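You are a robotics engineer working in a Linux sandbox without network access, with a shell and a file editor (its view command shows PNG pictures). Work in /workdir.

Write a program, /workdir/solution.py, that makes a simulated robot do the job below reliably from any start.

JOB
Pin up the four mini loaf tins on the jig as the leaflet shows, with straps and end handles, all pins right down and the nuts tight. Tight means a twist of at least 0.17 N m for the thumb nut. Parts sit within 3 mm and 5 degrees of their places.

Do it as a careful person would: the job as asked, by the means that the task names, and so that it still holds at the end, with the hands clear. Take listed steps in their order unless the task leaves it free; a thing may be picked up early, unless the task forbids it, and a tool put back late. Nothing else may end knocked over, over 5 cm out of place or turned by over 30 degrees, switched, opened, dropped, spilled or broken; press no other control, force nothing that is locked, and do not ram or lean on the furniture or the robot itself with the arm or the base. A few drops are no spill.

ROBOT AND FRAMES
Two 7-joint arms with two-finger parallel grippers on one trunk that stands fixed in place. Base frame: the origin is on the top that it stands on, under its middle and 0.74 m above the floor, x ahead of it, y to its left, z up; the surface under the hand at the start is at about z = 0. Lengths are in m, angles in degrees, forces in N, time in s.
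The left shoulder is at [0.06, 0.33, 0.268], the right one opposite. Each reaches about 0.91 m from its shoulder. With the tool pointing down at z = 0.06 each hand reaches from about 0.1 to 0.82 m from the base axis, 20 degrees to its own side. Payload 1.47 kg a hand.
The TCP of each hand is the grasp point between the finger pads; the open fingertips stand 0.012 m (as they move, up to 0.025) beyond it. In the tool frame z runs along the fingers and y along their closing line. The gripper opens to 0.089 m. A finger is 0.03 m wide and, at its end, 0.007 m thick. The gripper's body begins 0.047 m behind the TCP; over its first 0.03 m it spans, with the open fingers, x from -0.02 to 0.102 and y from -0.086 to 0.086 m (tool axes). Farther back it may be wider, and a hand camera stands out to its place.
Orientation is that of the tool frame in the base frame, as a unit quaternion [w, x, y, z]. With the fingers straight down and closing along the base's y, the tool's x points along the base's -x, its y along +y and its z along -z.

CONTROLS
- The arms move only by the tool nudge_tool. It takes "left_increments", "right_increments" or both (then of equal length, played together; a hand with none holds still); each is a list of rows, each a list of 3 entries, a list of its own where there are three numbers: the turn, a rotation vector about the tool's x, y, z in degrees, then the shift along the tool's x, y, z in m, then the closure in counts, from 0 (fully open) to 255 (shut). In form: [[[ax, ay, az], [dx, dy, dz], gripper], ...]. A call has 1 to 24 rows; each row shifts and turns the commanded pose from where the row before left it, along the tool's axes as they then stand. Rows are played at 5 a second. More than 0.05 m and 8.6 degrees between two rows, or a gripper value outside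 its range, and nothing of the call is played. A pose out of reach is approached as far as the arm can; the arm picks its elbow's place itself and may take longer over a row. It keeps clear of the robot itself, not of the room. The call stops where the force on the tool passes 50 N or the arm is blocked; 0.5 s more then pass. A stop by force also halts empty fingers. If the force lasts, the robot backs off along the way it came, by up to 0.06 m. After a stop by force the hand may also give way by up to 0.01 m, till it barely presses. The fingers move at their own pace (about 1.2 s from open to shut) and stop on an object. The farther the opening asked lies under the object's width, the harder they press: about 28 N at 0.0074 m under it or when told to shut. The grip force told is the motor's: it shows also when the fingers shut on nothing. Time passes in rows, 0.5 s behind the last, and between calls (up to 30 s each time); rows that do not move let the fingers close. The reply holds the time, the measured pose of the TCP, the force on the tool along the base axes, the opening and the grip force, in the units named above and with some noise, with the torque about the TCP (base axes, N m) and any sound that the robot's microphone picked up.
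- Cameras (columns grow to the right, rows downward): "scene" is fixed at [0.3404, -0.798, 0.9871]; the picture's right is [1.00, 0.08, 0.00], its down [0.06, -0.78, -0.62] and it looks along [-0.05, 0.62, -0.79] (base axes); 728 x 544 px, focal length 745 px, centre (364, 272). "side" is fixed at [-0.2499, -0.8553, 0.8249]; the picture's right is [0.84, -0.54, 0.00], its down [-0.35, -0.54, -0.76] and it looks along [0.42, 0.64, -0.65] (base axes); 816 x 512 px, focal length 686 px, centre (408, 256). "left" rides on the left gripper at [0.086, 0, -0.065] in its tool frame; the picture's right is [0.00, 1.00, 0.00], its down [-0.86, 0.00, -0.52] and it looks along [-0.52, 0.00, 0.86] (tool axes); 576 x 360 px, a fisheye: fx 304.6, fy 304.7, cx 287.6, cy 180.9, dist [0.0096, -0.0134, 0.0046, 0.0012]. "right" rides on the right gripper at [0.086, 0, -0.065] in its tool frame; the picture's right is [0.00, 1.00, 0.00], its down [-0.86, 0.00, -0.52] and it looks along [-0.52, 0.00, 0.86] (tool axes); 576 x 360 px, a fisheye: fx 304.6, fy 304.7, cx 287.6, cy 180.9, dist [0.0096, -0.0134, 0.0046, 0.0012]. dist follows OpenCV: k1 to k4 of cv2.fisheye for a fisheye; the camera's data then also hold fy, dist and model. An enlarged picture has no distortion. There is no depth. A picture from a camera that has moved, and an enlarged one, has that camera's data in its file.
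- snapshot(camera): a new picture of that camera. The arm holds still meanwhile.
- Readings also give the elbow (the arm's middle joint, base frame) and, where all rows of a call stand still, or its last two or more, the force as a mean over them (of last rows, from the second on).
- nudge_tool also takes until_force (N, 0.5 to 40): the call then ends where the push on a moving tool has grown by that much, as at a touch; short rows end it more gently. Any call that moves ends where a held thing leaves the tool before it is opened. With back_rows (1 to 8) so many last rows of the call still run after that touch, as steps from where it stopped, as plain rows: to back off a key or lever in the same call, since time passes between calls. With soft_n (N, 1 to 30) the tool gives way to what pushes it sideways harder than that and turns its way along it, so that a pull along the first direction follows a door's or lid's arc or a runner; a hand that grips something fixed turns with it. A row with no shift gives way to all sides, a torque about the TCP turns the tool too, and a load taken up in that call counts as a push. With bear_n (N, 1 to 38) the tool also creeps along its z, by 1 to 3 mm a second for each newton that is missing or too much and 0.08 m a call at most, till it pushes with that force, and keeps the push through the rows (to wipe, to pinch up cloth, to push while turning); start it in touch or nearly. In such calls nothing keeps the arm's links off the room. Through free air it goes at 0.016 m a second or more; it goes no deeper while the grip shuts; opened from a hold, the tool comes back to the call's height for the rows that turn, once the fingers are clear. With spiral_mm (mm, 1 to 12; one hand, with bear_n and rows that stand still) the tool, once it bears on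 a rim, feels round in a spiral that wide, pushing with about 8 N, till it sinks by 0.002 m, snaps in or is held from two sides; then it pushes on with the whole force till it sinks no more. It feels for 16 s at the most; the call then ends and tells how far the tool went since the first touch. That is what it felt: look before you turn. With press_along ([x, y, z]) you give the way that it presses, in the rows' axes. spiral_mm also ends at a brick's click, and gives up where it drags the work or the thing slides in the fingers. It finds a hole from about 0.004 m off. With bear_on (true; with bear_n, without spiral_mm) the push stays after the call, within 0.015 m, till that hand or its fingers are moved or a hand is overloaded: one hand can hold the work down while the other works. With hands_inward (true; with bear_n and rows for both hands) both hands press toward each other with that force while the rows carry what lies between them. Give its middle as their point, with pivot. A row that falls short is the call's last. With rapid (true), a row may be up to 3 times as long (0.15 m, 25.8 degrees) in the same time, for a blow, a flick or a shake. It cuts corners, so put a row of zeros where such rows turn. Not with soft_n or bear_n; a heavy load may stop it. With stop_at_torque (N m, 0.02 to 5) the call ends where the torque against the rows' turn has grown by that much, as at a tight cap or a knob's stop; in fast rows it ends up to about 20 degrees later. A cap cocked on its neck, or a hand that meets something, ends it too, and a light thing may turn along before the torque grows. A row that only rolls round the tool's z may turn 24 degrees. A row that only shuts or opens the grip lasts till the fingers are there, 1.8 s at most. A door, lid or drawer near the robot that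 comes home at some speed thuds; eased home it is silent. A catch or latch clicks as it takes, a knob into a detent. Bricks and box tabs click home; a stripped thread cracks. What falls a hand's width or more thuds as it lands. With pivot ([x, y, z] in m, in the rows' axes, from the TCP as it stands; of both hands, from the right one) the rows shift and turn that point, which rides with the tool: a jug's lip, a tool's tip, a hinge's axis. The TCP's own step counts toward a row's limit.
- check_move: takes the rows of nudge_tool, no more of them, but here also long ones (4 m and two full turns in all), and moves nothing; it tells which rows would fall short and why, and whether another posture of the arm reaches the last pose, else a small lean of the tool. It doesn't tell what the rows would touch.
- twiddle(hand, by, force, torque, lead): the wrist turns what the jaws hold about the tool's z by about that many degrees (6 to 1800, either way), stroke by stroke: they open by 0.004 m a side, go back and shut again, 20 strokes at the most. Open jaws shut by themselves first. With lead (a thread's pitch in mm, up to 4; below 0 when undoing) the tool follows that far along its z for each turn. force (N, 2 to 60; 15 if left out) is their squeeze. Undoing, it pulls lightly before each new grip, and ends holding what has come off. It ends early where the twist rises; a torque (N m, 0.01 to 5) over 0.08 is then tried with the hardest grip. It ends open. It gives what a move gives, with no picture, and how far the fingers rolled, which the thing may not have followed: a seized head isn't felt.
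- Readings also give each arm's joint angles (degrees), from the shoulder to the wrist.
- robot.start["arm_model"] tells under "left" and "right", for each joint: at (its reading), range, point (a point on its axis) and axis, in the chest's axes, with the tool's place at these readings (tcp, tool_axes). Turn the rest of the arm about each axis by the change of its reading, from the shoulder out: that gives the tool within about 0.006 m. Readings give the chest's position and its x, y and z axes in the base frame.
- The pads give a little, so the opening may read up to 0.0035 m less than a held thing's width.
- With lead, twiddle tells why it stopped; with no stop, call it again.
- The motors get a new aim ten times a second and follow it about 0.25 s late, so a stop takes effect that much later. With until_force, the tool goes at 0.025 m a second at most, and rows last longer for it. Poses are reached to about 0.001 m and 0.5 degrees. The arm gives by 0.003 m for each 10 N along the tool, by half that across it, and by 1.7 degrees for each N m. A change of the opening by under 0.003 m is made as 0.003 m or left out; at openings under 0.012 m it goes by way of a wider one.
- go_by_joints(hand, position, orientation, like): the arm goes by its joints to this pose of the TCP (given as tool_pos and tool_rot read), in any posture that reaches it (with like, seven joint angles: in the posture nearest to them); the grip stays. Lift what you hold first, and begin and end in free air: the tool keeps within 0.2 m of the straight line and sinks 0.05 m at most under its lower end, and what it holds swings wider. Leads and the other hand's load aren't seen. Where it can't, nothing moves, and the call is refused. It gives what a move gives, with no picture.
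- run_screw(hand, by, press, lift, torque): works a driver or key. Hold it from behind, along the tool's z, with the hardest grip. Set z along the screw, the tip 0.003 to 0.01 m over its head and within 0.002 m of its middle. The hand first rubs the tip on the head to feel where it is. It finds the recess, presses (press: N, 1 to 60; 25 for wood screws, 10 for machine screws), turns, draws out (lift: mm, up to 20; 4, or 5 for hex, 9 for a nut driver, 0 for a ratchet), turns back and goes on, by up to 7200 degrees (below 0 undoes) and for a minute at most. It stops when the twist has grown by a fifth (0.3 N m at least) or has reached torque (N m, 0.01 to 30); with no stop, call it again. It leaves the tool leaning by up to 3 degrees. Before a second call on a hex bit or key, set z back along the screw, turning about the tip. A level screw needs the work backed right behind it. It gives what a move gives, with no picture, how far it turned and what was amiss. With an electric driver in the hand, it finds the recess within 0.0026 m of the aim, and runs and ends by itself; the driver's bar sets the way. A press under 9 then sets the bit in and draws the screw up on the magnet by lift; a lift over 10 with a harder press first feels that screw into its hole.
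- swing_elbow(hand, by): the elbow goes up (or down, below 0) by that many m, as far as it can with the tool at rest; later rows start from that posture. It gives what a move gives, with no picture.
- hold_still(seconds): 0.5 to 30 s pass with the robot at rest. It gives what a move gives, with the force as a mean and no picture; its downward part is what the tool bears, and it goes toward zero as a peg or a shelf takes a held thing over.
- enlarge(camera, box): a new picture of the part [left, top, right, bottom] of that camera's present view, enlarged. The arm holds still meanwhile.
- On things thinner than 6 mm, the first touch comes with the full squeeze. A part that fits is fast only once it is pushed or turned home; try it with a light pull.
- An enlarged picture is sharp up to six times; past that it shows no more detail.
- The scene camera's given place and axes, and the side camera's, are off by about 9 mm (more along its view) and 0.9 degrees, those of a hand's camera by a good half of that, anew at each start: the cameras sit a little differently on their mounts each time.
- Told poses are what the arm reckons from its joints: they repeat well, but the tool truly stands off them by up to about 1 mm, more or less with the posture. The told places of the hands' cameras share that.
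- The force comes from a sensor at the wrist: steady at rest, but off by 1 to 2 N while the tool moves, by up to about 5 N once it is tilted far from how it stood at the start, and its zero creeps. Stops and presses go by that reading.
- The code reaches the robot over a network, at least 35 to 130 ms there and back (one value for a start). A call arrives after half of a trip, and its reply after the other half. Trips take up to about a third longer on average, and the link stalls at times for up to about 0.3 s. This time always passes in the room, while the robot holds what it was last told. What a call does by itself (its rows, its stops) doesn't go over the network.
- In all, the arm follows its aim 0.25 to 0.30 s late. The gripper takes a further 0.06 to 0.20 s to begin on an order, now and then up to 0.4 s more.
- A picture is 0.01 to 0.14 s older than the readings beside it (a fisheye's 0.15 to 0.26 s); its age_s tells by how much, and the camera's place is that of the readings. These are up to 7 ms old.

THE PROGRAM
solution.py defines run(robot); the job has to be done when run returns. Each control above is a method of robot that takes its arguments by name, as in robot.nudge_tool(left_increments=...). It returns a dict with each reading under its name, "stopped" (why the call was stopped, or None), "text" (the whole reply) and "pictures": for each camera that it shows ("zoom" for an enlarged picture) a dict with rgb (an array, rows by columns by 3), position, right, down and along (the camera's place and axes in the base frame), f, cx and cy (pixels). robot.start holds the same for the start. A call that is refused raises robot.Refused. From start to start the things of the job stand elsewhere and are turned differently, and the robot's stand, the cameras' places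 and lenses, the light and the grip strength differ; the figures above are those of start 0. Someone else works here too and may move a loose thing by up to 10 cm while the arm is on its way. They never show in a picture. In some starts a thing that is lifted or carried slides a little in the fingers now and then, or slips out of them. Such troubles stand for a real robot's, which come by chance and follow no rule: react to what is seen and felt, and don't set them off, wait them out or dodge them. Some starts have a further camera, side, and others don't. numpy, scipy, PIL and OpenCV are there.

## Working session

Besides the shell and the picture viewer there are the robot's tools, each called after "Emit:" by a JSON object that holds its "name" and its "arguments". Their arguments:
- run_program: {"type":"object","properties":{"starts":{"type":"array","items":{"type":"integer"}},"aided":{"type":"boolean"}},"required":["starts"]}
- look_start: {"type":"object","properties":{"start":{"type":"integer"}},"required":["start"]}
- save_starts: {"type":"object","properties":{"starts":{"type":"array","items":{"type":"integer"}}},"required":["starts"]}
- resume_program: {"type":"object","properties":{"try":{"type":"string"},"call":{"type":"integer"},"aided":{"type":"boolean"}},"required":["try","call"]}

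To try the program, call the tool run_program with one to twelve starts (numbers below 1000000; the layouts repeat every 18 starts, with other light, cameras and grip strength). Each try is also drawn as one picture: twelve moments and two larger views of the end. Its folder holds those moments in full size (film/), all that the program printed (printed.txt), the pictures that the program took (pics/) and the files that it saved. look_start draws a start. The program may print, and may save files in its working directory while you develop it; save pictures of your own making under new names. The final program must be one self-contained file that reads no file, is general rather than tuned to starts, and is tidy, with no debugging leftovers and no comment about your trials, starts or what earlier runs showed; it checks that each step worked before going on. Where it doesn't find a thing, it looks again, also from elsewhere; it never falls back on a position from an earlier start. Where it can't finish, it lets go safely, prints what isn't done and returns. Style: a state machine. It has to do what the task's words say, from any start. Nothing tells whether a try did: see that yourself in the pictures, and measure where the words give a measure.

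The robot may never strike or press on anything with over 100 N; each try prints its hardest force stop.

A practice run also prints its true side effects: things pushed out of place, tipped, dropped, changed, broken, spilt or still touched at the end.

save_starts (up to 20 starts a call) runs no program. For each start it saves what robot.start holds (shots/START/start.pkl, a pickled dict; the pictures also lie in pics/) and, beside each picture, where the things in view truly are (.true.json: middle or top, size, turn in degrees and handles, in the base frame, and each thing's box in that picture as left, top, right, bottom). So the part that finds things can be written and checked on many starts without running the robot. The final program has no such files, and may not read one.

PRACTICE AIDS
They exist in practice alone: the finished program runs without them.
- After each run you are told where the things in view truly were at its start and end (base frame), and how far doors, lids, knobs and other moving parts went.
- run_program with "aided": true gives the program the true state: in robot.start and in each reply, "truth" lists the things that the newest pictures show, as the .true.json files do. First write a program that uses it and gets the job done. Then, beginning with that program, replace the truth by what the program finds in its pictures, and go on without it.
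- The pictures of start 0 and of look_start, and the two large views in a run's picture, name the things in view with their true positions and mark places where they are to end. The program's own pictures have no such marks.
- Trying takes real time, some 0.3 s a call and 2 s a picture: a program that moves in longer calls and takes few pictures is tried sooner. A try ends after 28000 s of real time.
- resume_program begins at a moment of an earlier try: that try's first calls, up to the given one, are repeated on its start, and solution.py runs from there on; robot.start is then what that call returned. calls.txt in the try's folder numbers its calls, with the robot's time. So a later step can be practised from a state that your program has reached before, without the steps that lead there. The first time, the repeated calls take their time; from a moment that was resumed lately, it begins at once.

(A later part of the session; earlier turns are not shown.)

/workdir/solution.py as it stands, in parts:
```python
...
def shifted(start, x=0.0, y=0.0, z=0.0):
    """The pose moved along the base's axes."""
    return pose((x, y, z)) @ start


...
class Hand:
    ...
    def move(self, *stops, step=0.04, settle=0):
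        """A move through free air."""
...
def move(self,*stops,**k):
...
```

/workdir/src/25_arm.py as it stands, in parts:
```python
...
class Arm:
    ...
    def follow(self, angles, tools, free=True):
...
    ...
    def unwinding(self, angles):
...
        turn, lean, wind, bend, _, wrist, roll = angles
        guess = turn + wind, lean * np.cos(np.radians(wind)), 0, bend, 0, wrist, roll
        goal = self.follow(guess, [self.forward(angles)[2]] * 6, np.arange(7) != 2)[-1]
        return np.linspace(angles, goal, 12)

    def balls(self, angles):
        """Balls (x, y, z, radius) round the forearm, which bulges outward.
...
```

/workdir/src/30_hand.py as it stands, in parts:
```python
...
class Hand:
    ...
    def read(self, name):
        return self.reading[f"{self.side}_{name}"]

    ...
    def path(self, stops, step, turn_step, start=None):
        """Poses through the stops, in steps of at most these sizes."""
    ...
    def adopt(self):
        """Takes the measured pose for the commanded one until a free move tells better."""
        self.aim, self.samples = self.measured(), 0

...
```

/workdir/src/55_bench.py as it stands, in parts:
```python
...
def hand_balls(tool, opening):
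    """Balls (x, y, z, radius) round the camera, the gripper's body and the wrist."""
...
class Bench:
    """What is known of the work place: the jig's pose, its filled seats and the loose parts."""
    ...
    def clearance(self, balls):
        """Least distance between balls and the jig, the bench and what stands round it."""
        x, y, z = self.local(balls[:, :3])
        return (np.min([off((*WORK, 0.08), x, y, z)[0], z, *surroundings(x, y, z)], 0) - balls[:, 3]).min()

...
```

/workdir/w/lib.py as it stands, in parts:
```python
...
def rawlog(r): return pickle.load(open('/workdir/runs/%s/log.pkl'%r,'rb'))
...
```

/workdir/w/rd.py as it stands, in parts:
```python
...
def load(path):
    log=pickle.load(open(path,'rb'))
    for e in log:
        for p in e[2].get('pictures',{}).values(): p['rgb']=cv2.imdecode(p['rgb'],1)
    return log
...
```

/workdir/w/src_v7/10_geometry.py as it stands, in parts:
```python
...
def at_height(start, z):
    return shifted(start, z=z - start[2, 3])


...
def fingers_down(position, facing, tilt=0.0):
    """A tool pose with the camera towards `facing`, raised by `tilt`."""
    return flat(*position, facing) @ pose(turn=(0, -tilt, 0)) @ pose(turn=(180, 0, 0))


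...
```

```bash
cd /workdir/w; python3 - <<'EOF'
from lib import *
L=rawlog('029_start198')
for i in (44,50,87,93): print(i,L[i][0],L[i][1],'\n   ',[x for x in L[i][2]['text'].split('\n') if not x.startswith(('left_','right_','chest'))])
EOF
cat > q22.py <<'EOF'
from lib import *
import os
class R: pass
def mkhand(L,side,reading):
    r=R(); r.start=dict(L[0][2]); r.start['pictures']={side:{}}; h=Hand(r,side); h.reading=reading; h.adopt(); return h
if __name__=='__main__':
  for r in sorted(glob.glob('../runs/02[4589]_*')):
    r=os.path.basename(r); L=rawlog(r); cal=pickle.load(open('/workdir/runs/%s/cal.pkl'%r,'rb')); b=Bench(); b.jig=cal['left'][1]
    if b.jig[1,3]>0.1: continue
    prev=L[0][2]; out=[]
    for i,(n,k,d,_) in enumerate(L):
        if 'left_tool_pos' not in d: continue
        if n=='nudge_tool' and 'left_increments' in k and abs(d['left_tool_pos'][2]-0.6)<0.01 and prev['left_tool_pos'][2]<0.4:
            h=mkhand(L,'left',prev); goal=fingers_down((*(h.shoulder + (0.32, -0.03)), 0.6), 0)
            tools=[h.aim]+h.path([at_height(h.aim,max(h.aim[2,3],0.16)),goal],0.06,15); P=h.arm.follow(h.read('joint angles'),tools)
            ar=[b.clearance(h.arm.balls(a)) for a in P]; hr=[b.clearance(hand_balls(t,h.read('width'))) for t in tools]
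            out.append('#%d J3 %.0f arm %.0f@%d/%d hand %.0f end pred %.0f true %.0f'%(i,P[0][2],1000*min(ar),np.argmin(ar),len(ar),1000*min(hr),1000*ar[-1],1000*b.clearance(h.arm.balls(np.array(d['left_joint angles'])))))
        prev=d
    print(r,'y0 %.2f'%b.jig[1,3]); [print('    ',o) for o in out]
EOF
python3 q22.py | head -90
```

```text
44 go_by_joints {'hand': 'left', 'position': [0.17899999999999996, -0.10359999999999998, 0.36029999999999995], 'orientation': [np.float64(0.00024988361423084854), np.float64(0.9928002857116083), np.float64(0.11978091587272066), np.float64(0.0002498836142309494)], 'like': [74.65635001959033, -5.401199944221863, 0.0, 101.25533604524757, -0.053926891688126546, 84.00405554040758, 88.7187492769416]} 
    ['t: 785.7']
50 go_by_joints {'hand': 'left', 'position': [0.42224999999999996, -0.03294999999999997, 0.18], 'orientation': [np.float64(0.05199682829020871), np.float64(0.9169440681177152), np.float64(-0.37697700510401155), np.float64(0.11999268066971186)], 'like': [45.065148804698424, 2.0168707599265163, 0.0, 127.9016607228894, 0.29071406440294856, 34.99240971263735, 0.22739856612075407]} 
    ['t: 792.4']
87 go_by_joints {'hand': 'left', 'position': [0.45294999999999996, -0.050800000000000026, 0.17975], 'orientation': [np.float64(-0.003999952000863942), np.float64(0.9999880002159957), np.float64(-0.001999976000431991), np.float64(0.001999976000431991)], 'like': [44.23749247180597, 17.24208336467586, 0.0, 103.00451804986382, -0.5868004615119745, 59.97693604895317, 44.33848405079748]} 
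    ['t: 831.5']
93 go_by_joints {'hand': 'left', 'position': [0.45829999999999993, 0.35495000000000004, 0.18], 'orientation': [np.float64(-0.1230119822759523), np.float64(0.33253230796254934), np.float64(0.9340909873637343), np.float64(0.04200409150886172)], 'like': [1.266109228903059, -1.0996293218169038, 0.0, 125.01676348367477, -9.622218368832367, 68.32002675585684, 146.49227127670477]} 
    ['t: 840.7']
024_start108 y0 -0.05
     #23 J3 12 arm 2@7/11 hand 108 end pred 23 true 23
     #365 J3 -7 arm -13@9/13 hand 109 end pred 19 true 18
     #393 J3 -15 arm -2@3/11 hand 84 end pred 27 true 27
     #423 J3 33 arm 18@8/11 hand 94 end pred 25 true 26
     #515 J3 23 arm 16@11/14 hand 106 end pred 24 true 25
     #548 J3 19 arm 18@11/14 hand 107 end pred 24 true 25
024_start113 y0 0.05
     #25 J3 19 arm 110@5/10 hand 150 end pred 126 true 126
     #353 J3 24 arm 123@10/15 hand 118 end pred 127 true 127
024_start126 y0 -0.05
     #23 J3 17 arm 10@7/11 hand 108 end pred 25 true 24
     #352 J3 43 arm 32@10/11 hand 88 end pred 32 true 32
     #429 J3 23 arm 17@11/14 hand 106 end pred 25 true 27
     #462 J3 5 arm 4@11/14 hand 107 end pred 21 true 21
024_start127 y0 0.05
     #25 J3 11 arm 96@5/10 hand 151 end pred 125 true 124
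     #186 J3 16 arm 25@5/11 hand 92 end pred 119 true 118
     #611 J3 13 arm 112@5/10 hand 116 end pred 126 true 127
     #664 J3 22 arm 54@8/14 hand 167 end pred 120 true 120
     #725 J3 -13 arm 41@4/9 hand 142 end pred 118 true 119
     #767 J3 17 arm 77@9/13 hand 129 end pred 120 true 121
024_start128 y0 0.05
     #25 J3 23 arm 117@5/10 hand 151 end pred 126 true 126
     #89 J3 5 arm 74@6/11 hand 99 end pred 121 true 121
     #376 J3 5 arm 91@9/13 hand 117 end pred 120 true 122
     #459 J3 28 arm 126@12/13 hand 107 end pred 126 true 126
024_start137 y0 0.05
     #24 J3 18 arm 110@5/10 hand 151 end pred 126 true 126
     #109 J3 -14 arm 97@1/7 hand 130 end pred 126 true 126
     #452 J3 17 arm 106@9/13 hand 118 end pred 124 true 124
025_start145 y0 0.05
     #25 J3 22 arm 116@5/10 hand 151 end pred 127 true 126
     #151 J3 -13 arm 97@1/7 hand 130 end pred 125 true 126
     #461 J3 17 arm 121@10/13 hand 107 end pred 125 true 127
     #565 J3 26 arm 127@12/13 hand 142 end pred 127 true 127
025_start149 y0 0.05
     #25 J3 22 arm 116@5/10 hand 151 end pred 127 true 127
     #348 J3 7 arm 102@10/15 hand 118 end pred 124 true 125
     #434 J3 29 arm 129@12/13 hand 98 end pred 129 true 129
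025_start158 y0 0.05
     #26 J3 11 arm 97@5/10 hand 151 end pred 125 true 125
     #104 J3 -4 arm 64@6/11 hand 99 end pred 120 true 122
     #367 J3 31 arm 129@12/13 hand 141 end pred 129 true 129
     #470 J3 12 arm 112@10/15 hand 98 end pred 126 true 127
     #527 J3 14 arm 122@3/10 hand 85 end pred 128 true 128
028_start180 y0 -0.05
     #23 J3 13 arm 5@7/11 hand 109 end pred 25 true 24
     #368 J3 26 arm 29@10/11 hand 88 end pred 29 true 29
     #448 J3 17 arm 10@10/14 hand 106 end pred 25 true 25
     #481 J3 12 arm 12@11/14 hand 107 end pred 24 true 23
028_start181 y0 0.05
     #25 J3 29 arm 128@5/10 hand 151 end pred 128 true 128
     #113 J3 -18 arm 84@1/7 hand 130 end pred 125 true 125
     #395 J3 29 arm 128@12/13 hand 143 end pred 128 true 128
028_start182 y0 0.05
     #25 J3 21 arm 115@5/10 hand 151 end pred 127 true 127
     #112 J3 26 arm 109@7/11 hand 98 end pred 126 true 126
     #408 J3 12 arm 99@9/13 hand 118 end pred 123 true 123
028_start185 y0 0.05
     #25 J3 20 arm 111@5/10 hand 151 end pred 126 true 126
     #371 J3 10 arm 104@10/15 hand 115 end pred 125 true 124
     #461 J3 28 arm 127@12/13 hand 106 end pred 127 true 127
     #522 J3 23 arm 129@9/10 hand 84 end pred 129 true 129
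028_start191 y0 0.05
     #25 J3 23 arm 117@5/10 hand 152 end pred 127 true 127
     #112 J3 -18 arm 84@1/7 hand 128 end pred 125 true 125
     #134 J3 15 arm 79@5/10 hand 196 end pred 123 true 123
     #453 J3 24 arm 72@4/11 hand 134 end pred 125 true 126
     #520 J3 11 arm 33@5/11 hand 125 end pred 117 true 121
     #568 J3 -10 arm 90@0/10 hand 37 end pred 134 true 132
028_start194 y0 0.05
     #25 J3 15 arm 104@5/10 hand 151 end pred 126 true 126
     #127 J3 -0 arm 103@0/10 hand 106 end pred 128 true 128
     #274 J3 30 arm 103@4/10 hand 195 end pred 126 true 126
     #630 J3 16 arm 125@11/13 hand 145 end pred 126 true 125
028_start198 y0 -0.05
     #23 J3 19 arm 11@7/11 hand 108 end pred 25 true 23
     #444 J3 57 arm 36@10/11 hand 89 end pred 36 true 35
029_start198 y0 -0.05
```

```bash
cd /workdir/w; cat > q23.py <<'EOF'
from q22 import *
cases=[]
for r in sorted(glob.glob('../runs/02[45689]_*')):
    r=os.path.basename(r); L=rawlog(r); cal=pickle.load(open('/workdir/runs/%s/cal.pkl'%r,'rb')); b=Bench(); b.jig=cal['left'][1]
    if b.jig[1,3]>0: continue
    got=[(i,d) for i,(n,k,d,_) in enumerate(L) if n=='nudge_tool' and 'left_increments' in k and 0.12<d['left_tool_pos'][2]<0.4 and abs(d['left_joint angles'][2])<60]
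    for i,d in got[::4]:
        h=mkhand(L,'left',d); a=h.arm.follow(h.read('joint angles'),[at_height(h.aim,max(h.aim[2,3],0.18))]*2)[-1]
        if abs(a[2])>15: a=h.arm.unwinding(a)[-1]
        h.aim=at_height(h.aim,max(h.aim[2,3],0.18)); h.reading=dict(d); h.reading['left_joint angles']=a
        cases.append((r,i,h,b))
print(len(cases))
for dx,dy,z in [(0.32,-0.03,0.6),(0.36,-0.06,0.57),(0.38,-0.03,0.55),(0.38,-0.1,0.54),(0.42,-0.03,0.5),(0.42,-0.1,0.49),(0.45,-0.03,0.46),(0.45,-0.1,0.45),(0.4,-0.15,0.5)]:
    m=[];e=[];j=[]
    for r,i,h,b in cases:
        goal=fingers_down((*(h.shoulder + (dx,dy)), z), 0)
        tools=[h.aim]+h.path([goal],0.06,15); P=h.arm.follow(h.read('joint angles'),tools)
        ar=[b.clearance(h.arm.balls(a)) for a in P]; m.append(min(ar[1:])-min(0,ar[0]-0.012)); e.append(ar[-1]); j.append(P[-1])
    print((dx,dy,z),'min path',np.round(1000*np.percentile(m,[0,5,25,50])),'end',np.round(1000*np.percentile(e,[0,50])),np.round(np.median(j,0)))
EOF
python3 q23.py
```

```text
55
(0.32, -0.03, 0.6) min path [-44. -34. -13.  -7.] end [18. 22.] [ 32.  -3. -24.  52.  -2. 131.   7.]
(0.36, -0.06, 0.57) min path [-31. -23.  -1.   7.] end [28. 30.] [ 31.  -1. -21.  57.  -1. 124.  10.]
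(0.38, -0.03, 0.55) min path [-34. -26.  -5.   3.] end [20. 23.] [ 30.  -2. -24.  63.  -1. 119.   5.]
(0.38, -0.1, 0.54) min path [-21. -12.  14.  21.] end [35. 37.] [ 32.  -1. -17.  64.  -0. 117.  15.]
(0.42, -0.03, 0.5) min path [-27. -19.   2.   9.] end [22. 24.] [ 28.  -1. -24.  72.  -1. 109.   5.]
(0.42, -0.1, 0.49) min path [-13.  -6.  20.  27.] end [36. 37.] [ 31.  -0. -18.  73.  -0. 107.  13.]
(0.45, -0.03, 0.46) min path [-22. -14.   7.  17.] end [27. 28.] [ 27.   1. -23.  78.   0. 102.   4.]
(0.45, -0.1, 0.45) min path [-8.  0. 25. 33.] end [38. 41.] [ 31.   2. -19.  78.   1. 100.  12.]
(0.4, -0.15, 0.5) min path [-7.  1. 29. 41.] end [47. 47.] [ 35.   0. -14.  71.   0. 109.  21.]
```

```bash
cd /workdir/w; cat ../src/*.py > ../solution.py; cat >> ../solution.py <<'EOF'

def run(robot):
    np.set_printoptions(precision=1,suppress=True,linewidth=200)
    h=Hand(robot,'left')
    def go(goal,wind,label):
        a=np.array(h.read('joint angles')); tools=h.path([goal],0.05,10)
        b=h.arm.follow(a,tools*1+[goal]*2)[-1]; b=h.arm.unwinding(b)[-1]
        for w in np.linspace(0,wind,8):
            b=b+np.array([b[2]-w,0,w-b[2],0,0,0,0]); b=h.arm.follow(b,[goal]*3,np.arange(7)!=2)[-1]
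        x,y,z,w=Rotation.from_matrix(goal[:3,:3]).as_quat(); t=h.reading['t']
        try: h.reading=robot.go_by_joints(hand='left',position=goal[:3,3].tolist(),orientation=[w,x,y,z],like=b.tolist())
        except robot.Refused as e: print(label,'REFUSED',e); return
        h.adopt(); c=np.array(h.read('joint angles'))
        print(label,a,'like',b,'got',c,'miss %.1f'%abs(b-c).max(),'%.1f s'%(h.reading['t']-t),h.reading['stopped'],[k for k in h.reading if 'leant' in k])
    P=fingers_down((0.42,0.05,0.3),-30); h.move(P)
    for w in (0,20,0,30,0,45,0,60,0): go(P,w,'same %d'%w)
    for k,w in enumerate((20,0,30,0)): go(shifted(P,z=0.02*(1-k%2)),w,'2cm %d'%w)
    Q=fingers_down((0.42,-0.1,0.2),-30); h.move(Q)
    for w in (0,10,0,20,0): go(Q,w,'far %d'%w)
    K=fingers_down((0.48,0.18,0.48),-20)
    go(K,0,'park'); go(Q,0,'back'); go(K,20,'park20'); go(P,0,'P')
EOF
```

```text
(no output)
```

Emit:
{"name": "run_program", "arguments": {"starts": [4]}}

```text
start 4: the program crashed; ended at 13 s after 16 calls; force stops 0; side effects: none; picture: runs/030_start4/film.png
truly, at the start (base frame, m): mini loaf tin middle [0.166, 0.509, 0.021], turned -8.0 degrees; mini loaf tin middle [0.142, 0.693, 0.021], turned 137.0 degrees; mini loaf tin middle [0.369, 0.503, 0.021], turned -104.0 degrees; mini loaf tin middle [0.293, 0.665, 0.021], turned -82.0 degrees; flat strap middle [0.418, 0.25, 0.015], turned -90.0 degrees; flat strap middle [0.466, 0.25, 0.015], turned -90.0 degrees; tack pin middle [0.195, -0.005, 0.025], turned -90.0 degrees; tack pin middle [0.195, -0.05, 0.025], turned -90.0 degrees; tack pin middle [0.238, -0.005, 0.025], turned -90.0 degrees; tack pin middle [0.238, -0.05, 0.025], turned -90.0 degrees; tack pin middle [0.281,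 -0.005, 0.025], turned -90.0 degrees; tack pin middle [0.281, -0.05, 0.025], turned -90.0 degrees; tack pin middle [0.324, -0.005, 0.025], turned -90.0 degrees; tack pin middle [0.324, -0.05, 0.025], turned -90.0 degrees; end handle middle [0.447, -0.018, 0.009], turned -96.0 degrees; end handle middle [0.473, -0.094, 0.009], turned -74.0 degrees
truly, at the end (base frame, m): mini loaf tin middle [0.166, 0.509, 0.021], turned -8.0 degrees; mini loaf tin middle [0.142, 0.693, 0.021], turned 137.0 degrees; mini loaf tin middle [0.369, 0.503, 0.021], turned -104.0 degrees; mini loaf tin middle [0.293, 0.665, 0.021], turned -82.0 degrees; flat strap middle [0.418, 0.25, 0.015], turned -90.0 degrees; flat strap middle [0.466, 0.25, 0.015], turned -90.0 degrees; tack pin middle [0.195, -0.005, 0.025], turned -90.0 degrees; tack pin middle [0.195, -0.05, 0.025], turned -90.0 degrees; tack pin middle [0.238, -0.005, 0.025], turned -90.0 degrees; tack pin middle [0.238, -0.05, 0.025], turned -90.0 degrees; tack pin middle [0.281, -0.005, 0.025], turned -90.0 degrees; tack pin middle [0.281, -0.05, 0.025], turned -90.0 degrees; tack pin middle [0.324, -0.005, 0.025], turned -90.0 degrees; tack pin middle [0.324, -0.05, 0.025], turned -90.0 degrees; end handle middle [0.447, -0.018, 0.009], turned -96.0 degrees; end handle middle [0.473, -0.094, 0.009], turned -74.0 degrees
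same 0 REFUSED it found no way there; nothing moved
same 20 REFUSED it found no way there; nothing moved
same 0 REFUSED it found no way there; nothing moved
same 30 REFUSED it found no way there; nothing moved
same 0 REFUSED it found no way there; nothing moved
same 45 REFUSED it found no way there; nothing moved
same 0 REFUSED it found no way there; nothing moved
same 60 REFUSED it found no way there; nothing moved
same 0 REFUSED it found no way there; nothing moved
2cm 20 REFUSED it found no way there; nothing moved
2cm 0 REFUSED it found no way there; nothing moved
2cm 30 REFUSED it found no way there; nothing moved
2cm 0 REFUSED it found no way there; nothing moved
Traceback (most recent call last):
  File "solution.py", line 2136, in run
    Q=fingers_down((0.42,-0.1,0.2),-30); h.move(Q)
                                         ~~~~~~^^^
  File "solution.py", line 488, in move
    raise Setback(f"the {self.side} arm did not get there ({stopped or 'it fell short'})")
<run_path>.Setback: the left arm did not get there (out of reach)
```

```bash
cd /workdir/w; cat ../runs/030_start4/calls.txt | head -20; python3 - <<'EOF'
from lib import *
L=rawlog('028_start184'); d=L[0][2]; print({k:v for k,v in d.items() if k.startswith(('left_','right_'))})
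EOF
sed -i "s/    P=fingers_down((0.42,0.05,0.3),-30); h.move(P)/    r=Hand(robot,'right'); r.move(fingers_down((*(r.shoulder+(0.25,-0.24)),0.42),-45)); P=fingers_down((0.42,0.05,0.3),-30); h.move(P)/" ../solution.py; tail -8 ../solution.py
```

```text
1 6.7 s nudge_tool
2 9.6 s nudge_tool
3 13.4 s nudge_tool
{'left_tool_pos': [0.3972, 0.5024, 0.3115], 'left_tool_rot': [-0.001, 0.001, 1.0, 0.0], 'left_wrist_force': [0.0, 0.0, 0.0], 'left_moment': [0.0, 0.0, 0.0], 'left_width': 0.0887, 'left_grip_force': 0.1, 'left_joint angles': [-61.5, -22.6, 28.6, 122.5, 10.8, 78.0, 142.8], 'left_elbow': [0.049, 0.2562, 0.556], 'right_tool_pos': [0.4623, 0.0069, 0.3469], 'right_tool_rot': [0.0, 0.0, 1.0, 0.0], 'right_wrist_force': [0.0, 0.0, 0.0], 'right_moment': [0.0, 0.0, 0.0], 'right_width': 0.0887, 'right_grip_force': 0.1, 'right_joint angles': [30.7, 9.7, 10.4, 85.7, -1.7, 84.7, -138.9], 'right_elbow': [0.1409, -0.2712, 0.548]}
        print(label,a,'like',b,'got',c,'miss %.1f'%abs(b-c).max(),'%.1f s'%(h.reading['t']-t),h.reading['stopped'],[k for k in h.reading if 'leant' in k])
    r=Hand(robot,'right'); r.move(fingers_down((*(r.shoulder+(0.25,-0.24)),0.42),-45)); P=fingers_down((0.42,0.05,0.3),-30); h.move(P)
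    for w in (0,20,0,30,0,45,0,60,0): go(P,w,'same %d'%w)
    for k,w in enumerate((20,0,30,0)): go(shifted(P,z=0.02*(1-k%2)),w,'2cm %d'%w)
    Q=fingers_down((0.42,-0.1,0.2),-30); h.move(Q)
    for w in (0,10,0,20,0): go(Q,w,'far %d'%w)
    K=fingers_down((0.48,0.18,0.48),-20)
    go(K,0,'park'); go(Q,0,'back'); go(K,20,'park20'); go(P,0,'P')
```

Emit:
{"name": "run_program", "arguments": {"starts": [4]}}

```text
start 4: the program ran to its end; ended at 49 s after 27 calls; force stops 0; side effects: none; picture: runs/031_start4/film.png
truly, at the start (base frame, m): mini loaf tin middle [0.166, 0.509, 0.021], turned -8.0 degrees; mini loaf tin middle [0.142, 0.693, 0.021], turned 137.0 degrees; mini loaf tin middle [0.369, 0.503, 0.021], turned -104.0 degrees; mini loaf tin middle [0.293, 0.665, 0.021], turned -82.0 degrees; flat strap middle [0.418, 0.25, 0.015], turned -90.0 degrees; flat strap middle [0.466, 0.25, 0.015], turned -90.0 degrees; tack pin middle [0.195, -0.005, 0.025], turned -90.0 degrees; tack pin middle [0.195, -0.05, 0.025], turned -90.0 degrees; tack pin middle [0.238, -0.005, 0.025], turned -90.0 degrees; tack pin middle [0.238, -0.05, 0.025], turned -90.0 degrees; tack pin middle [0.281, -0.005, 0.025], turned -90.0 degrees; tack pin middle [0.281, -0.05, 0.025], turned -90.0 degrees; tack pin middle [0.324, -0.005, 0.025], turned -90.0 degrees; tack pin middle [0.324, -0.05, 0.025], turned -90.0 degrees; end handle middle [0.447, -0.018, 0.009], turned -96.0 degrees; end handle middle [0.473, -0.094, 0.009], turned -74.0 degrees
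truly, at the end (base frame, m): mini loaf tin middle [0.166, 0.509, 0.021], turned -8.0 degrees; mini loaf tin middle [0.142, 0.693, 0.021], turned 137.0 degrees; mini loaf tin middle [0.369, 0.503, 0.021], turned -104.0 degrees; mini loaf tin middle [0.293, 0.665, 0.021], turned -82.0 degrees; flat strap middle [0.418, 0.25, 0.015], turned -90.0 degrees; flat strap middle [0.466, 0.25, 0.015], turned -90.0 degrees; tack pin middle [0.195, -0.005, 0.025], turned -90.0 degrees; tack pin middle [0.195, -0.05, 0.025], turned -90.0 degrees; tack pin middle [0.238, -0.005, 0.025], turned -90.0 degrees; tack pin middle [0.238, -0.05, 0.025], turned -90.0 degrees; tack pin middle [0.281, -0.005, 0.025], turned -90.0 degrees; tack pin middle [0.281, -0.05, 0.025], turned -90.0 degrees; tack pin middle [0.324, -0.005, 0.025], turned -90.0 degrees; tack pin middle [0.324, -0.05, 0.025], turned -90.0 degrees; end handle middle [0.447, -0.018, 0.009], turned -96.0 degrees; end handle middle [0.473, -0.094, 0.009], turned -74.0 degrees
.4   7.9] got [ 34.8  -4.7   3.  110.2   0.2  74.3   7.6] miss 3.1 1.7 s None []
same 60 [ 34.8  -4.7   3.  110.2   0.2  74.3   7.6] like [-26.5  -9.6  60.  110.    8.6  75.    0.9] got [-23.1  -8.8  57.1 110.    7.7  74.9   1.6] miss 3.4 2.1 s None []
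same 0 [-23.1  -8.8  57.1 110.    7.7  74.9   1.6] like [ 37.9  -4.5   0.  110.1   0.   74.4   7.9] got [ 36.8  -4.7   1.1 110.3   0.   74.2   7.9] miss 1.1 2.1 s None []
2cm 20 [ 36.8  -4.7   1.1 110.3   0.   74.2   7.9] like [ 16.9  -4.9  20.  106.9   1.7  77.7   6.5] got [ 18.3  -4.9  18.7 107.1   1.5  77.4   6.6] miss 1.4 1.3 s None []
2cm 0 [ 18.3  -4.9  18.7 107.1   1.5  77.4   6.6] like [ 37.9  -4.5   0.  110.1   0.   74.4   7.9] got [ 35.4  -4.7   2.4 110.3   0.1  74.2   7.8] miss 2.5 1.2 s None []
2cm 30 [ 35.4  -4.7   2.4 110.3   0.1  74.2   7.8] like [  6.3  -5.4  30.  106.9   2.7  77.7   5.7] got [  7.1  -5.5  29.2 107.2   2.7  77.5   5.7] miss 0.8 1.5 s None []
2cm 0 [  7.1  -5.5  29.2 107.2   2.7  77.5   5.7] like [ 37.9  -4.5   0.  110.1   0.   74.4   7.9] got [ 33.9  -4.6   3.8 110.2   0.2  74.3   7.7] miss 4.0 1.5 s None []
far 0 [44.3 18.8  6.7 97.5 -2.5 63.8 21.9] like [50.1 18.6  0.  97.7  0.  63.7 20.1] got [48.4 18.5  1.9 97.8 -0.8 63.5 20.6] miss 1.9 1.0 s None []
far 10 [48.4 18.5  1.9 97.8 -0.8 63.5 20.6] like [41.4 18.9 10.  97.6 -3.6 63.8 22.5] got [41.5 18.8  9.9 97.8 -3.7 63.6 22.6] miss 0.2 1.0 s None []
far 0 [41.5 18.8  9.9 97.8 -3.7 63.6 22.6] like [50.1 18.6  0.  97.7  0.  63.7 20.1] got [47.1 18.6  3.5 97.7 -1.4 63.6 21. ] miss 3.5 1.1 s None []
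far 20 [47.1 18.6  3.5 97.7 -1.4 63.6 21. ] like [32.8 19.6 20.  97.6 -7.3 64.1 25. ] got [33.4 19.9 19.5 97.2 -7.3 64.5 24.9] miss 0.6 1.3 s None []
far 0 [33.4 19.9 19.5 97.2 -7.3 64.5 24.9] like [50.1 18.6  0.  97.7  0.  63.7 20.1] got [49.1 18.7  1.1 97.5 -0.5 63.8 20.4] miss 1.1 1.3 s None []
park [49.1 18.7  1.1 97.5 -0.5 63.8 20.4] like [ 19.7   1.7   0.   72.5  -0.  105.8  -0.3] got [ 29.1   1.7  -9.8  72.6   0.3 105.6  -0.5] miss 9.8 1.9 s None []
back [ 29.1   1.7  -9.8  72.6   0.3 105.6  -0.5] like [50.1 18.6  0.  97.7  0.  63.7 20.1] got [49.4 18.8  0.7 97.4 -0.1 63.9 20.3] miss 0.7 1.9 s None []
park20 [49.4 18.8  0.7 97.4 -0.1 63.9 20.3] like [  0.3   1.8  20.   72.5  -0.6 105.8   0.2] got [  5.2   1.6  14.8  72.7  -0.3 105.6   0. ] miss 5.2 1.9 s None []
P [  5.2   1.6  14.8  72.7  -0.3 105.6   0. ] like [ 37.9  -4.5   0.  110.1   0.   74.4   7.9] got [ 36.   -4.5   1.9 110.   -0.1  74.4   8.1] miss 1.9 1.7 s None []
```

```bash
cd /workdir; wc -l src/*.py; cat w/build.sh; cat src/25_arm.py
```

```text
    89 src/10_geometry.py
   196 src/20_view.py
    60 src/25_arm.py
   235 src/30_hand.py
    83 src/40_jig.py
   315 src/45_parts.py
   236 src/50_seeing.py
   243 src/55_bench.py
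   163 src/57_plans.py
   498 src/60_job.py
  2118 total
#!/bin/bash
cd /workdir
cat src/*.py > solution.py
if [ "$1" != final ]; then
  echo "STATES='find_jig calibrate next_step search approach examine grasp drag carry lay_by align insert tighten check recover give_up retreat'.split()" >> solution.py
  cat w/devtail.py >> solution.py
  [ -n "$2" ] && echo "$2" >> solution.py
fi
python3 -c "import solution" && wc -l solution.py


# ---------------------------------------------------------------------------
# Where an arm's links go
# ---------------------------------------------------------------------------


class Arm:
    def __init__(self, start, side):
        model = start["arm_model"][side]
        chest = np.array(start["chest position"])
        self.zero = np.array(model["at"])
        self.limits = np.array(model["range"])
        self.points = np.array(model["point"]) + chest
        self.axes = np.array(model["axis"])
        self.tool = pose(model["tcp"] + chest)
        self.tool[:3, :3] = np.transpose(model["tool_axes"])

    def forward(self, angles):
        """A point on each joint's axis, the axes, and the tool's pose."""
        turns = Rotation.from_rotvec(self.axes * (angles - self.zero)[:, None], degrees=True)
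        chain, points, axes = np.eye(4), [], []
        for turn, point, axis in zip(turns.as_matrix(), self.points, self.axes):
            points.append(apply(chain, point))
            axes.append(chain[:3, :3] @ axis)
            link = np.eye(4)
            link[:3, :3], link[:3, 3] = turn, point - turn @ point
            chain = chain @ link
        return np.array(points), np.array(axes), chain @ self.tool

    def follow(self, angles, tools, free=True):
        """The postures along tool poses; the arm moves its free joints as little as it can."""
        angles, postures = np.array(angles), []
        for goal in tools:
            for _ in range(2):
                points, axes, tool = self.forward(angles)
                slopes = np.vstack([np.cross(axes, tool[:3, 3] - points).T, axes.T]) * free
                error = np.r_[goal[:3, 3] - tool[:3, 3], np.radians(turn_of(goal @ inverse(tool)))]
                angles = angles + np.degrees(
                    slopes.T @ np.linalg.solve(slopes @ slopes.T + 1e-4 * np.eye(6), error))
            postures.append(angles)
        return np.array(postures)

    def unwinding(self, angles):
        """Postures on the way to the one that has the tool where it is and the third joint at zero."""
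        turn, lean, wind, bend, _, wrist, roll = angles
        guess = turn + wind, lean * np.cos(np.radians(wind)), 0, bend, 0, wrist, roll
        goal = self.follow(guess, [self.forward(angles)[2]] * 6, np.arange(7) != 2)[-1]
        return np.linspace(angles, goal, 12)

    def balls(self, angles):
        """Balls (x, y, z, radius) round the forearm, which bulges outward.
        A tightly folded arm may swing its elbow aside, which needs more room."""
        points, axes, _ = self.forward(angles)
        elbow, wrist, out = points[3], points[5], axes[3] * np.sign(points[0, 1])
        backward = -angles[1] * np.sign(np.cos(np.radians(angles[2])))
        swing = np.clip(max(0.005 * (angles[3] - 162), 0.02 * (backward - 58)), 0, 0.15)
        return np.array([(*elbow + 0.095 * out, 0.048 + swing), (*elbow - 0.02 * out, 0.06 + swing),
                         (*wrist + 0.27 * axes[4] * np.sign(axes[4] @ (elbow - wrist)) + 0.08 * out, 0.048),
                         (*wrist + 0.065 * axes[5] * np.sign(points[0, 1]), 0.042), (*wrist, 0.075)])
```

```bash
cd /workdir; cat src/30_hand.py
```

```text
# ---------------------------------------------------------------------------
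# One arm with its gripper and camera
# ---------------------------------------------------------------------------

OPEN = 0.089
WRIST = (0, 0, -0.25)


class Hand:
    def __init__(self, robot, side):
        self.robot = robot
        self.side = side
        self.reading = robot.start
        self.lens = robot.start["pictures"][side]
        self.arm = Arm(robot.start, side)
        self.shoulder = self.arm.points[0, :2]
        self.mount = CAMERA_MOUNT
        self.jig = None
        self.closure = self.counts(self.read("width"))
        self.adopt()

    # -- readings ------------------------------------------------------------

    def read(self, name):
        return self.reading[f"{self.side}_{name}"]

    def measured(self):
        w, x, y, z = self.read("tool_rot")
        return pose(self.read("tool_pos"), Rotation.from_quat([x, y, z, w]).as_rotvec(degrees=True))

    def radius(self, place):
        return np.linalg.norm(place[:2, 3] - self.shoulder)

    def heading(self, place):
        return bearing(place[:2, 3] - self.shoulder)

    def twist(self, tool):
        """Roughly the last joint's angle that a tool pose needs."""
        return wrap(yaw_of(tool) - self.heading(tool))

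    def twist_now(self):
        joint = self.read("joint angles")[6] * (1 if self.side == "left" else -1)
        return joint + wrap(self.twist(self.aim) - joint)

    # -- paths ---------------------------------------------------------------

    def path(self, stops, step, turn_step, start=None):
        """Poses through the stops, in steps of at most these sizes."""
        poses = []
        start, twist = (self.aim, self.twist_now()) if start is None else (start, self.twist(start))
        for goal in stops:
            turn = wrap(yaw_of(goal) - yaw_of(start))
            swing = wrap(self.heading(goal) - self.heading(start))
            if abs(twist + turn - swing) > 180 and abs(turn) + abs(swing) > 25:
                turn -= 360 * np.sign(twist + turn - swing)
            twist += turn - swing
            poses += self.leg(start, goal, turn, step, turn_step)
            start = goal
        return poses or [start]

    def leg(self, start, goal, turn, step, turn_step):
        """Near the bench the TCP goes straight, higher up the wrist; both go round the arm's own foot."""
        high = min(start[2, 3], goal[2, 3]) > 0.155
        pivot = WRIST if high else (0, 0, 0)
        axes = pose(turn=turn_of(start))
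        lean = turn_of(inverse(flat(0, 0, 0, turn) @ axes) @ goal)
        first, last = (apply(end, pivot)[:2] - self.shoulder for end in (start, goal))
        least = min(np.linalg.norm(first), np.linalg.norm(last), 0.27 if high else 0.15)
        swing = wrap(bearing(last) - bearing(first))
        straight = abs(swing) < (100 if high else 160)

        def between(share):
            tool = flat(0, 0, 0, share * turn) @ axes @ pose(turn=share * lean)
            point = first + share * (last - first)
            radius = max(np.linalg.norm(point), least)
            heading = np.radians(bearing(point) if straight else bearing(first) + share * swing)
            point = radius * np.array([np.cos(heading), np.sin(heading)])
            return shifted(tool, *(self.shoulder + point - apply(tool, pivot)[:2]),
                           start[2, 3] + share * (goal[2, 3] - start[2, 3]))

        track = np.array([between(share)[:3, 3] for share in np.linspace(0, 1, 9)])
        length = 8 * np.linalg.norm(np.diff(track, axis=0), axis=1).max()
        count = int(np.ceil(max(length / step, (abs(turn) + np.linalg.norm(lean)) / turn_step) - 1e-6))
        return [between((k + 1) / count) for k in range(count)]

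    def rows(self, poses):
        steps = [inverse(a) @ b for a, b in zip([self.aim] + poses, poses)]
        return [[turn_of(s).tolist(), s[:3, 3].tolist(), self.closure] for s in steps]

    def reaches(self, stops):
        """Asks the robot whether the arm gets through these poses."""
        for coarseness in (1, 1.5, 2.2):
            poses = self.path(stops, 0.12 * coarseness, 50 * coarseness)
            if len(poses) <= 24:
                try:
                    reply = self.robot.check_move(**{f"{self.side}_increments": self.rows(poses)})
                except self.robot.Refused:
                    return False
                return "fall short" not in reply["text"]
        return False

    # -- moves ---------------------------------------------------------------

    def play(self, poses, **options):
        """Plays poses as rows and keeps track of the commanded pose; returns
        why the robot stopped, or None."""
        for first in range(0, len(poses), 24):
            batch, start = poses[first:first + 24], self.aim
            self.reading = self.robot.nudge_tool(
                **{f"{self.side}_increments": self.rows(batch)}, **options)
            stopped, measured = self.reading["stopped"], self.measured()
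            if "out of reach" in self.reading["text"] and np.linalg.norm((batch[-1] - measured)[:3, 3]) > 0.003:
                stopped = stopped or "out of reach"
            way = batch[-1][:3, 3] - start[:3, 3]
            if stopped and "row's line" in stopped and np.linalg.norm(way[:2]) < 0.003:
                share = np.clip((measured[2, 3] - start[2, 3]) / (way[2] + 1e-9), 0, 1)
                self.aim = at_height(batch[min(int(share * len(batch)), len(batch) - 1)], measured[2, 3])
            elif stopped or "bear_n" in options or "soft_n" in options:
                self.adopt()
            else:
                self.aim = batch[-1]
            if stopped:
                return stopped
        return None

    def adopt(self):
        """Takes the measured pose for the commanded one until a free move tells better."""
        self.aim, self.samples = self.measured(), 0

    def move(self, *stops, step=0.04, settle=0):
        """A move through free air."""
        start, poses = self.aim, self.path(stops, step, 8.0)
        length = np.linalg.norm((poses[-1] - start)[:3, 3])
        stopped = self.play(poses + poses[-1:] * settle)
        if stopped and "blocked" in stopped:
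            self.retrace([start] + poses)
        error = inverse(self.aim) @ self.measured()
        miss = max(np.linalg.norm(error[:3, 3]) / (0.004 + 0.01 * length), np.linalg.norm(turn_of(error)) / 2)
        if stopped or miss > (1 if self.samples else 3):
            self.adopt()
            raise Setback(f"the {self.side} arm did not get there ({stopped or 'it fell short'})")
        # The joints move in small steps; averaging finds the commanded pose.
        self.samples = min(self.samples + 1, 5)
        trust = 1 if length > 0.15 else 1 / min(self.samples, 2)
        self.aim = self.aim @ pose(trust * error[:3, 3], turn_of(error) / self.samples)

    def retrace(self, poses):
        """Takes a blocked arm a few steps back the way it came."""
        reached = np.argmin([np.linalg.norm((other - self.aim)[:3] * (1, 1, 1, 4)) for other in poses])
        self.play(self.path(poses[max(reached - 4, 0):max(reached, 1)][::-1], 0.02, 8.0))

    def take_posture(self, angles):
        """Goes by the joints to another posture with the tool where it is."""
        x, y, z, w = Rotation.from_matrix(self.aim[:3, :3]).as_quat()
        try:
            self.reading = self.robot.go_by_joints(hand=self.side, position=self.aim[:3, 3].tolist(),
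                                                   orientation=[w, x, y, z], like=angles.tolist())
        except self.robot.Refused:
            return
        self.adopt()

    def raise_elbow(self):
        """Brings the elbow back over the line from the shoulder to the wrist."""
        points = self.arm.forward(np.array(self.read("joint angles")))[0]
        line_of_arm = points[5, :2] - self.shoulder
        across = np.array([-line_of_arm[1], line_of_arm[0]]) / np.linalg.norm(line_of_arm)
        if abs((points[3, :2] - self.shoulder) @ across) > 0.04:
            try:
                self.reading = self.robot.swing_elbow(hand=self.side, by=0.2)
            except self.robot.Refused:
                pass

    def feel(self, goal, force, step=0.003):
        """Moves straight until a touch; returns how far short of the goal it ended."""
        self.play(self.path([goal], step, 2.0), until_force=force)
        return np.linalg.norm(goal[:3, 3] - self.aim[:3, 3])

    def bear(self, force, rows, way=(), **options):
        """Presses straight down with a steady force, at rest and then along a way."""
        self.play([self.aim] * rows + list(way), bear_n=force,
                  press_along=(-self.aim[2, :3]).tolist(), **options)

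    def twiddle(self, torque):
        """Turns a nut on, stroke by stroke; returns whether it got tight."""
        try:
            self.reading = self.robot.twiddle(hand=self.side, by=1800, lead=1.0, torque=torque, force=15)
        except self.robot.Refused:
            self.reading = self.robot.hold_still(seconds=0.5)
        self.closure = self.counts(self.read("width"))
        self.adopt()
        return "rose to the torque" in (self.reading["stopped"] or "")

    # -- fingers -------------------------------------------------------------

    @staticmethod
    def counts(opening):
        return int(np.clip(round((0.0892 - opening) / 0.000352), 0, 255))

    def open_to(self, opening):
        if self.closure != self.counts(opening):
            self.closure = self.counts(opening)
            self.play([self.aim])

    def shut(self):
        self.closure = 255
        self.play([self.aim])

    def holds(self, width):
        return self.closure == 255 and abs(self.read("width") - width) < min(0.6 * width, 0.002 + 0.05 * width)

    def is_empty(self):
        return self.closure < 255 or self.read("width") < 0.001

    # -- camera --------------------------------------------------------------

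    def view_of(self, picture):
        axes = np.eye(4)
        axes[:3, :3] = np.stack([picture["right"], picture["down"], picture["along"]], -1)
        tool = pose(self.read("tool_pos"), turn_of(axes @ inverse(CAMERA_MOUNT)))
        return View(picture, tool, self.mount, self.read("width"))

    def snapshot(self):
        return self.view_of(self.robot.snapshot(camera=self.side)["pictures"][self.side])

    def look(self, points, margin=12):
        """An enlarged picture that takes in the given points."""
        pixels = project(self.lens, apply(inverse(self.measured() @ self.mount), points))
        size = np.array(self.lens["rgb"].shape[1::-1])
        low, high = np.clip(pixels.min(0) - margin, 0, size), np.clip(pixels.max(0) + margin, 0, size)
        side = np.minimum(max(*(high - low), 100), size)
        corner = np.clip((low + high - side) / 2, 0, size - side)
        box = [int(v) for v in (*corner, *(corner + side))]
        return self.view_of(self.robot.enlarge(camera=self.side, box=box)["pictures"]["zoom"])
```

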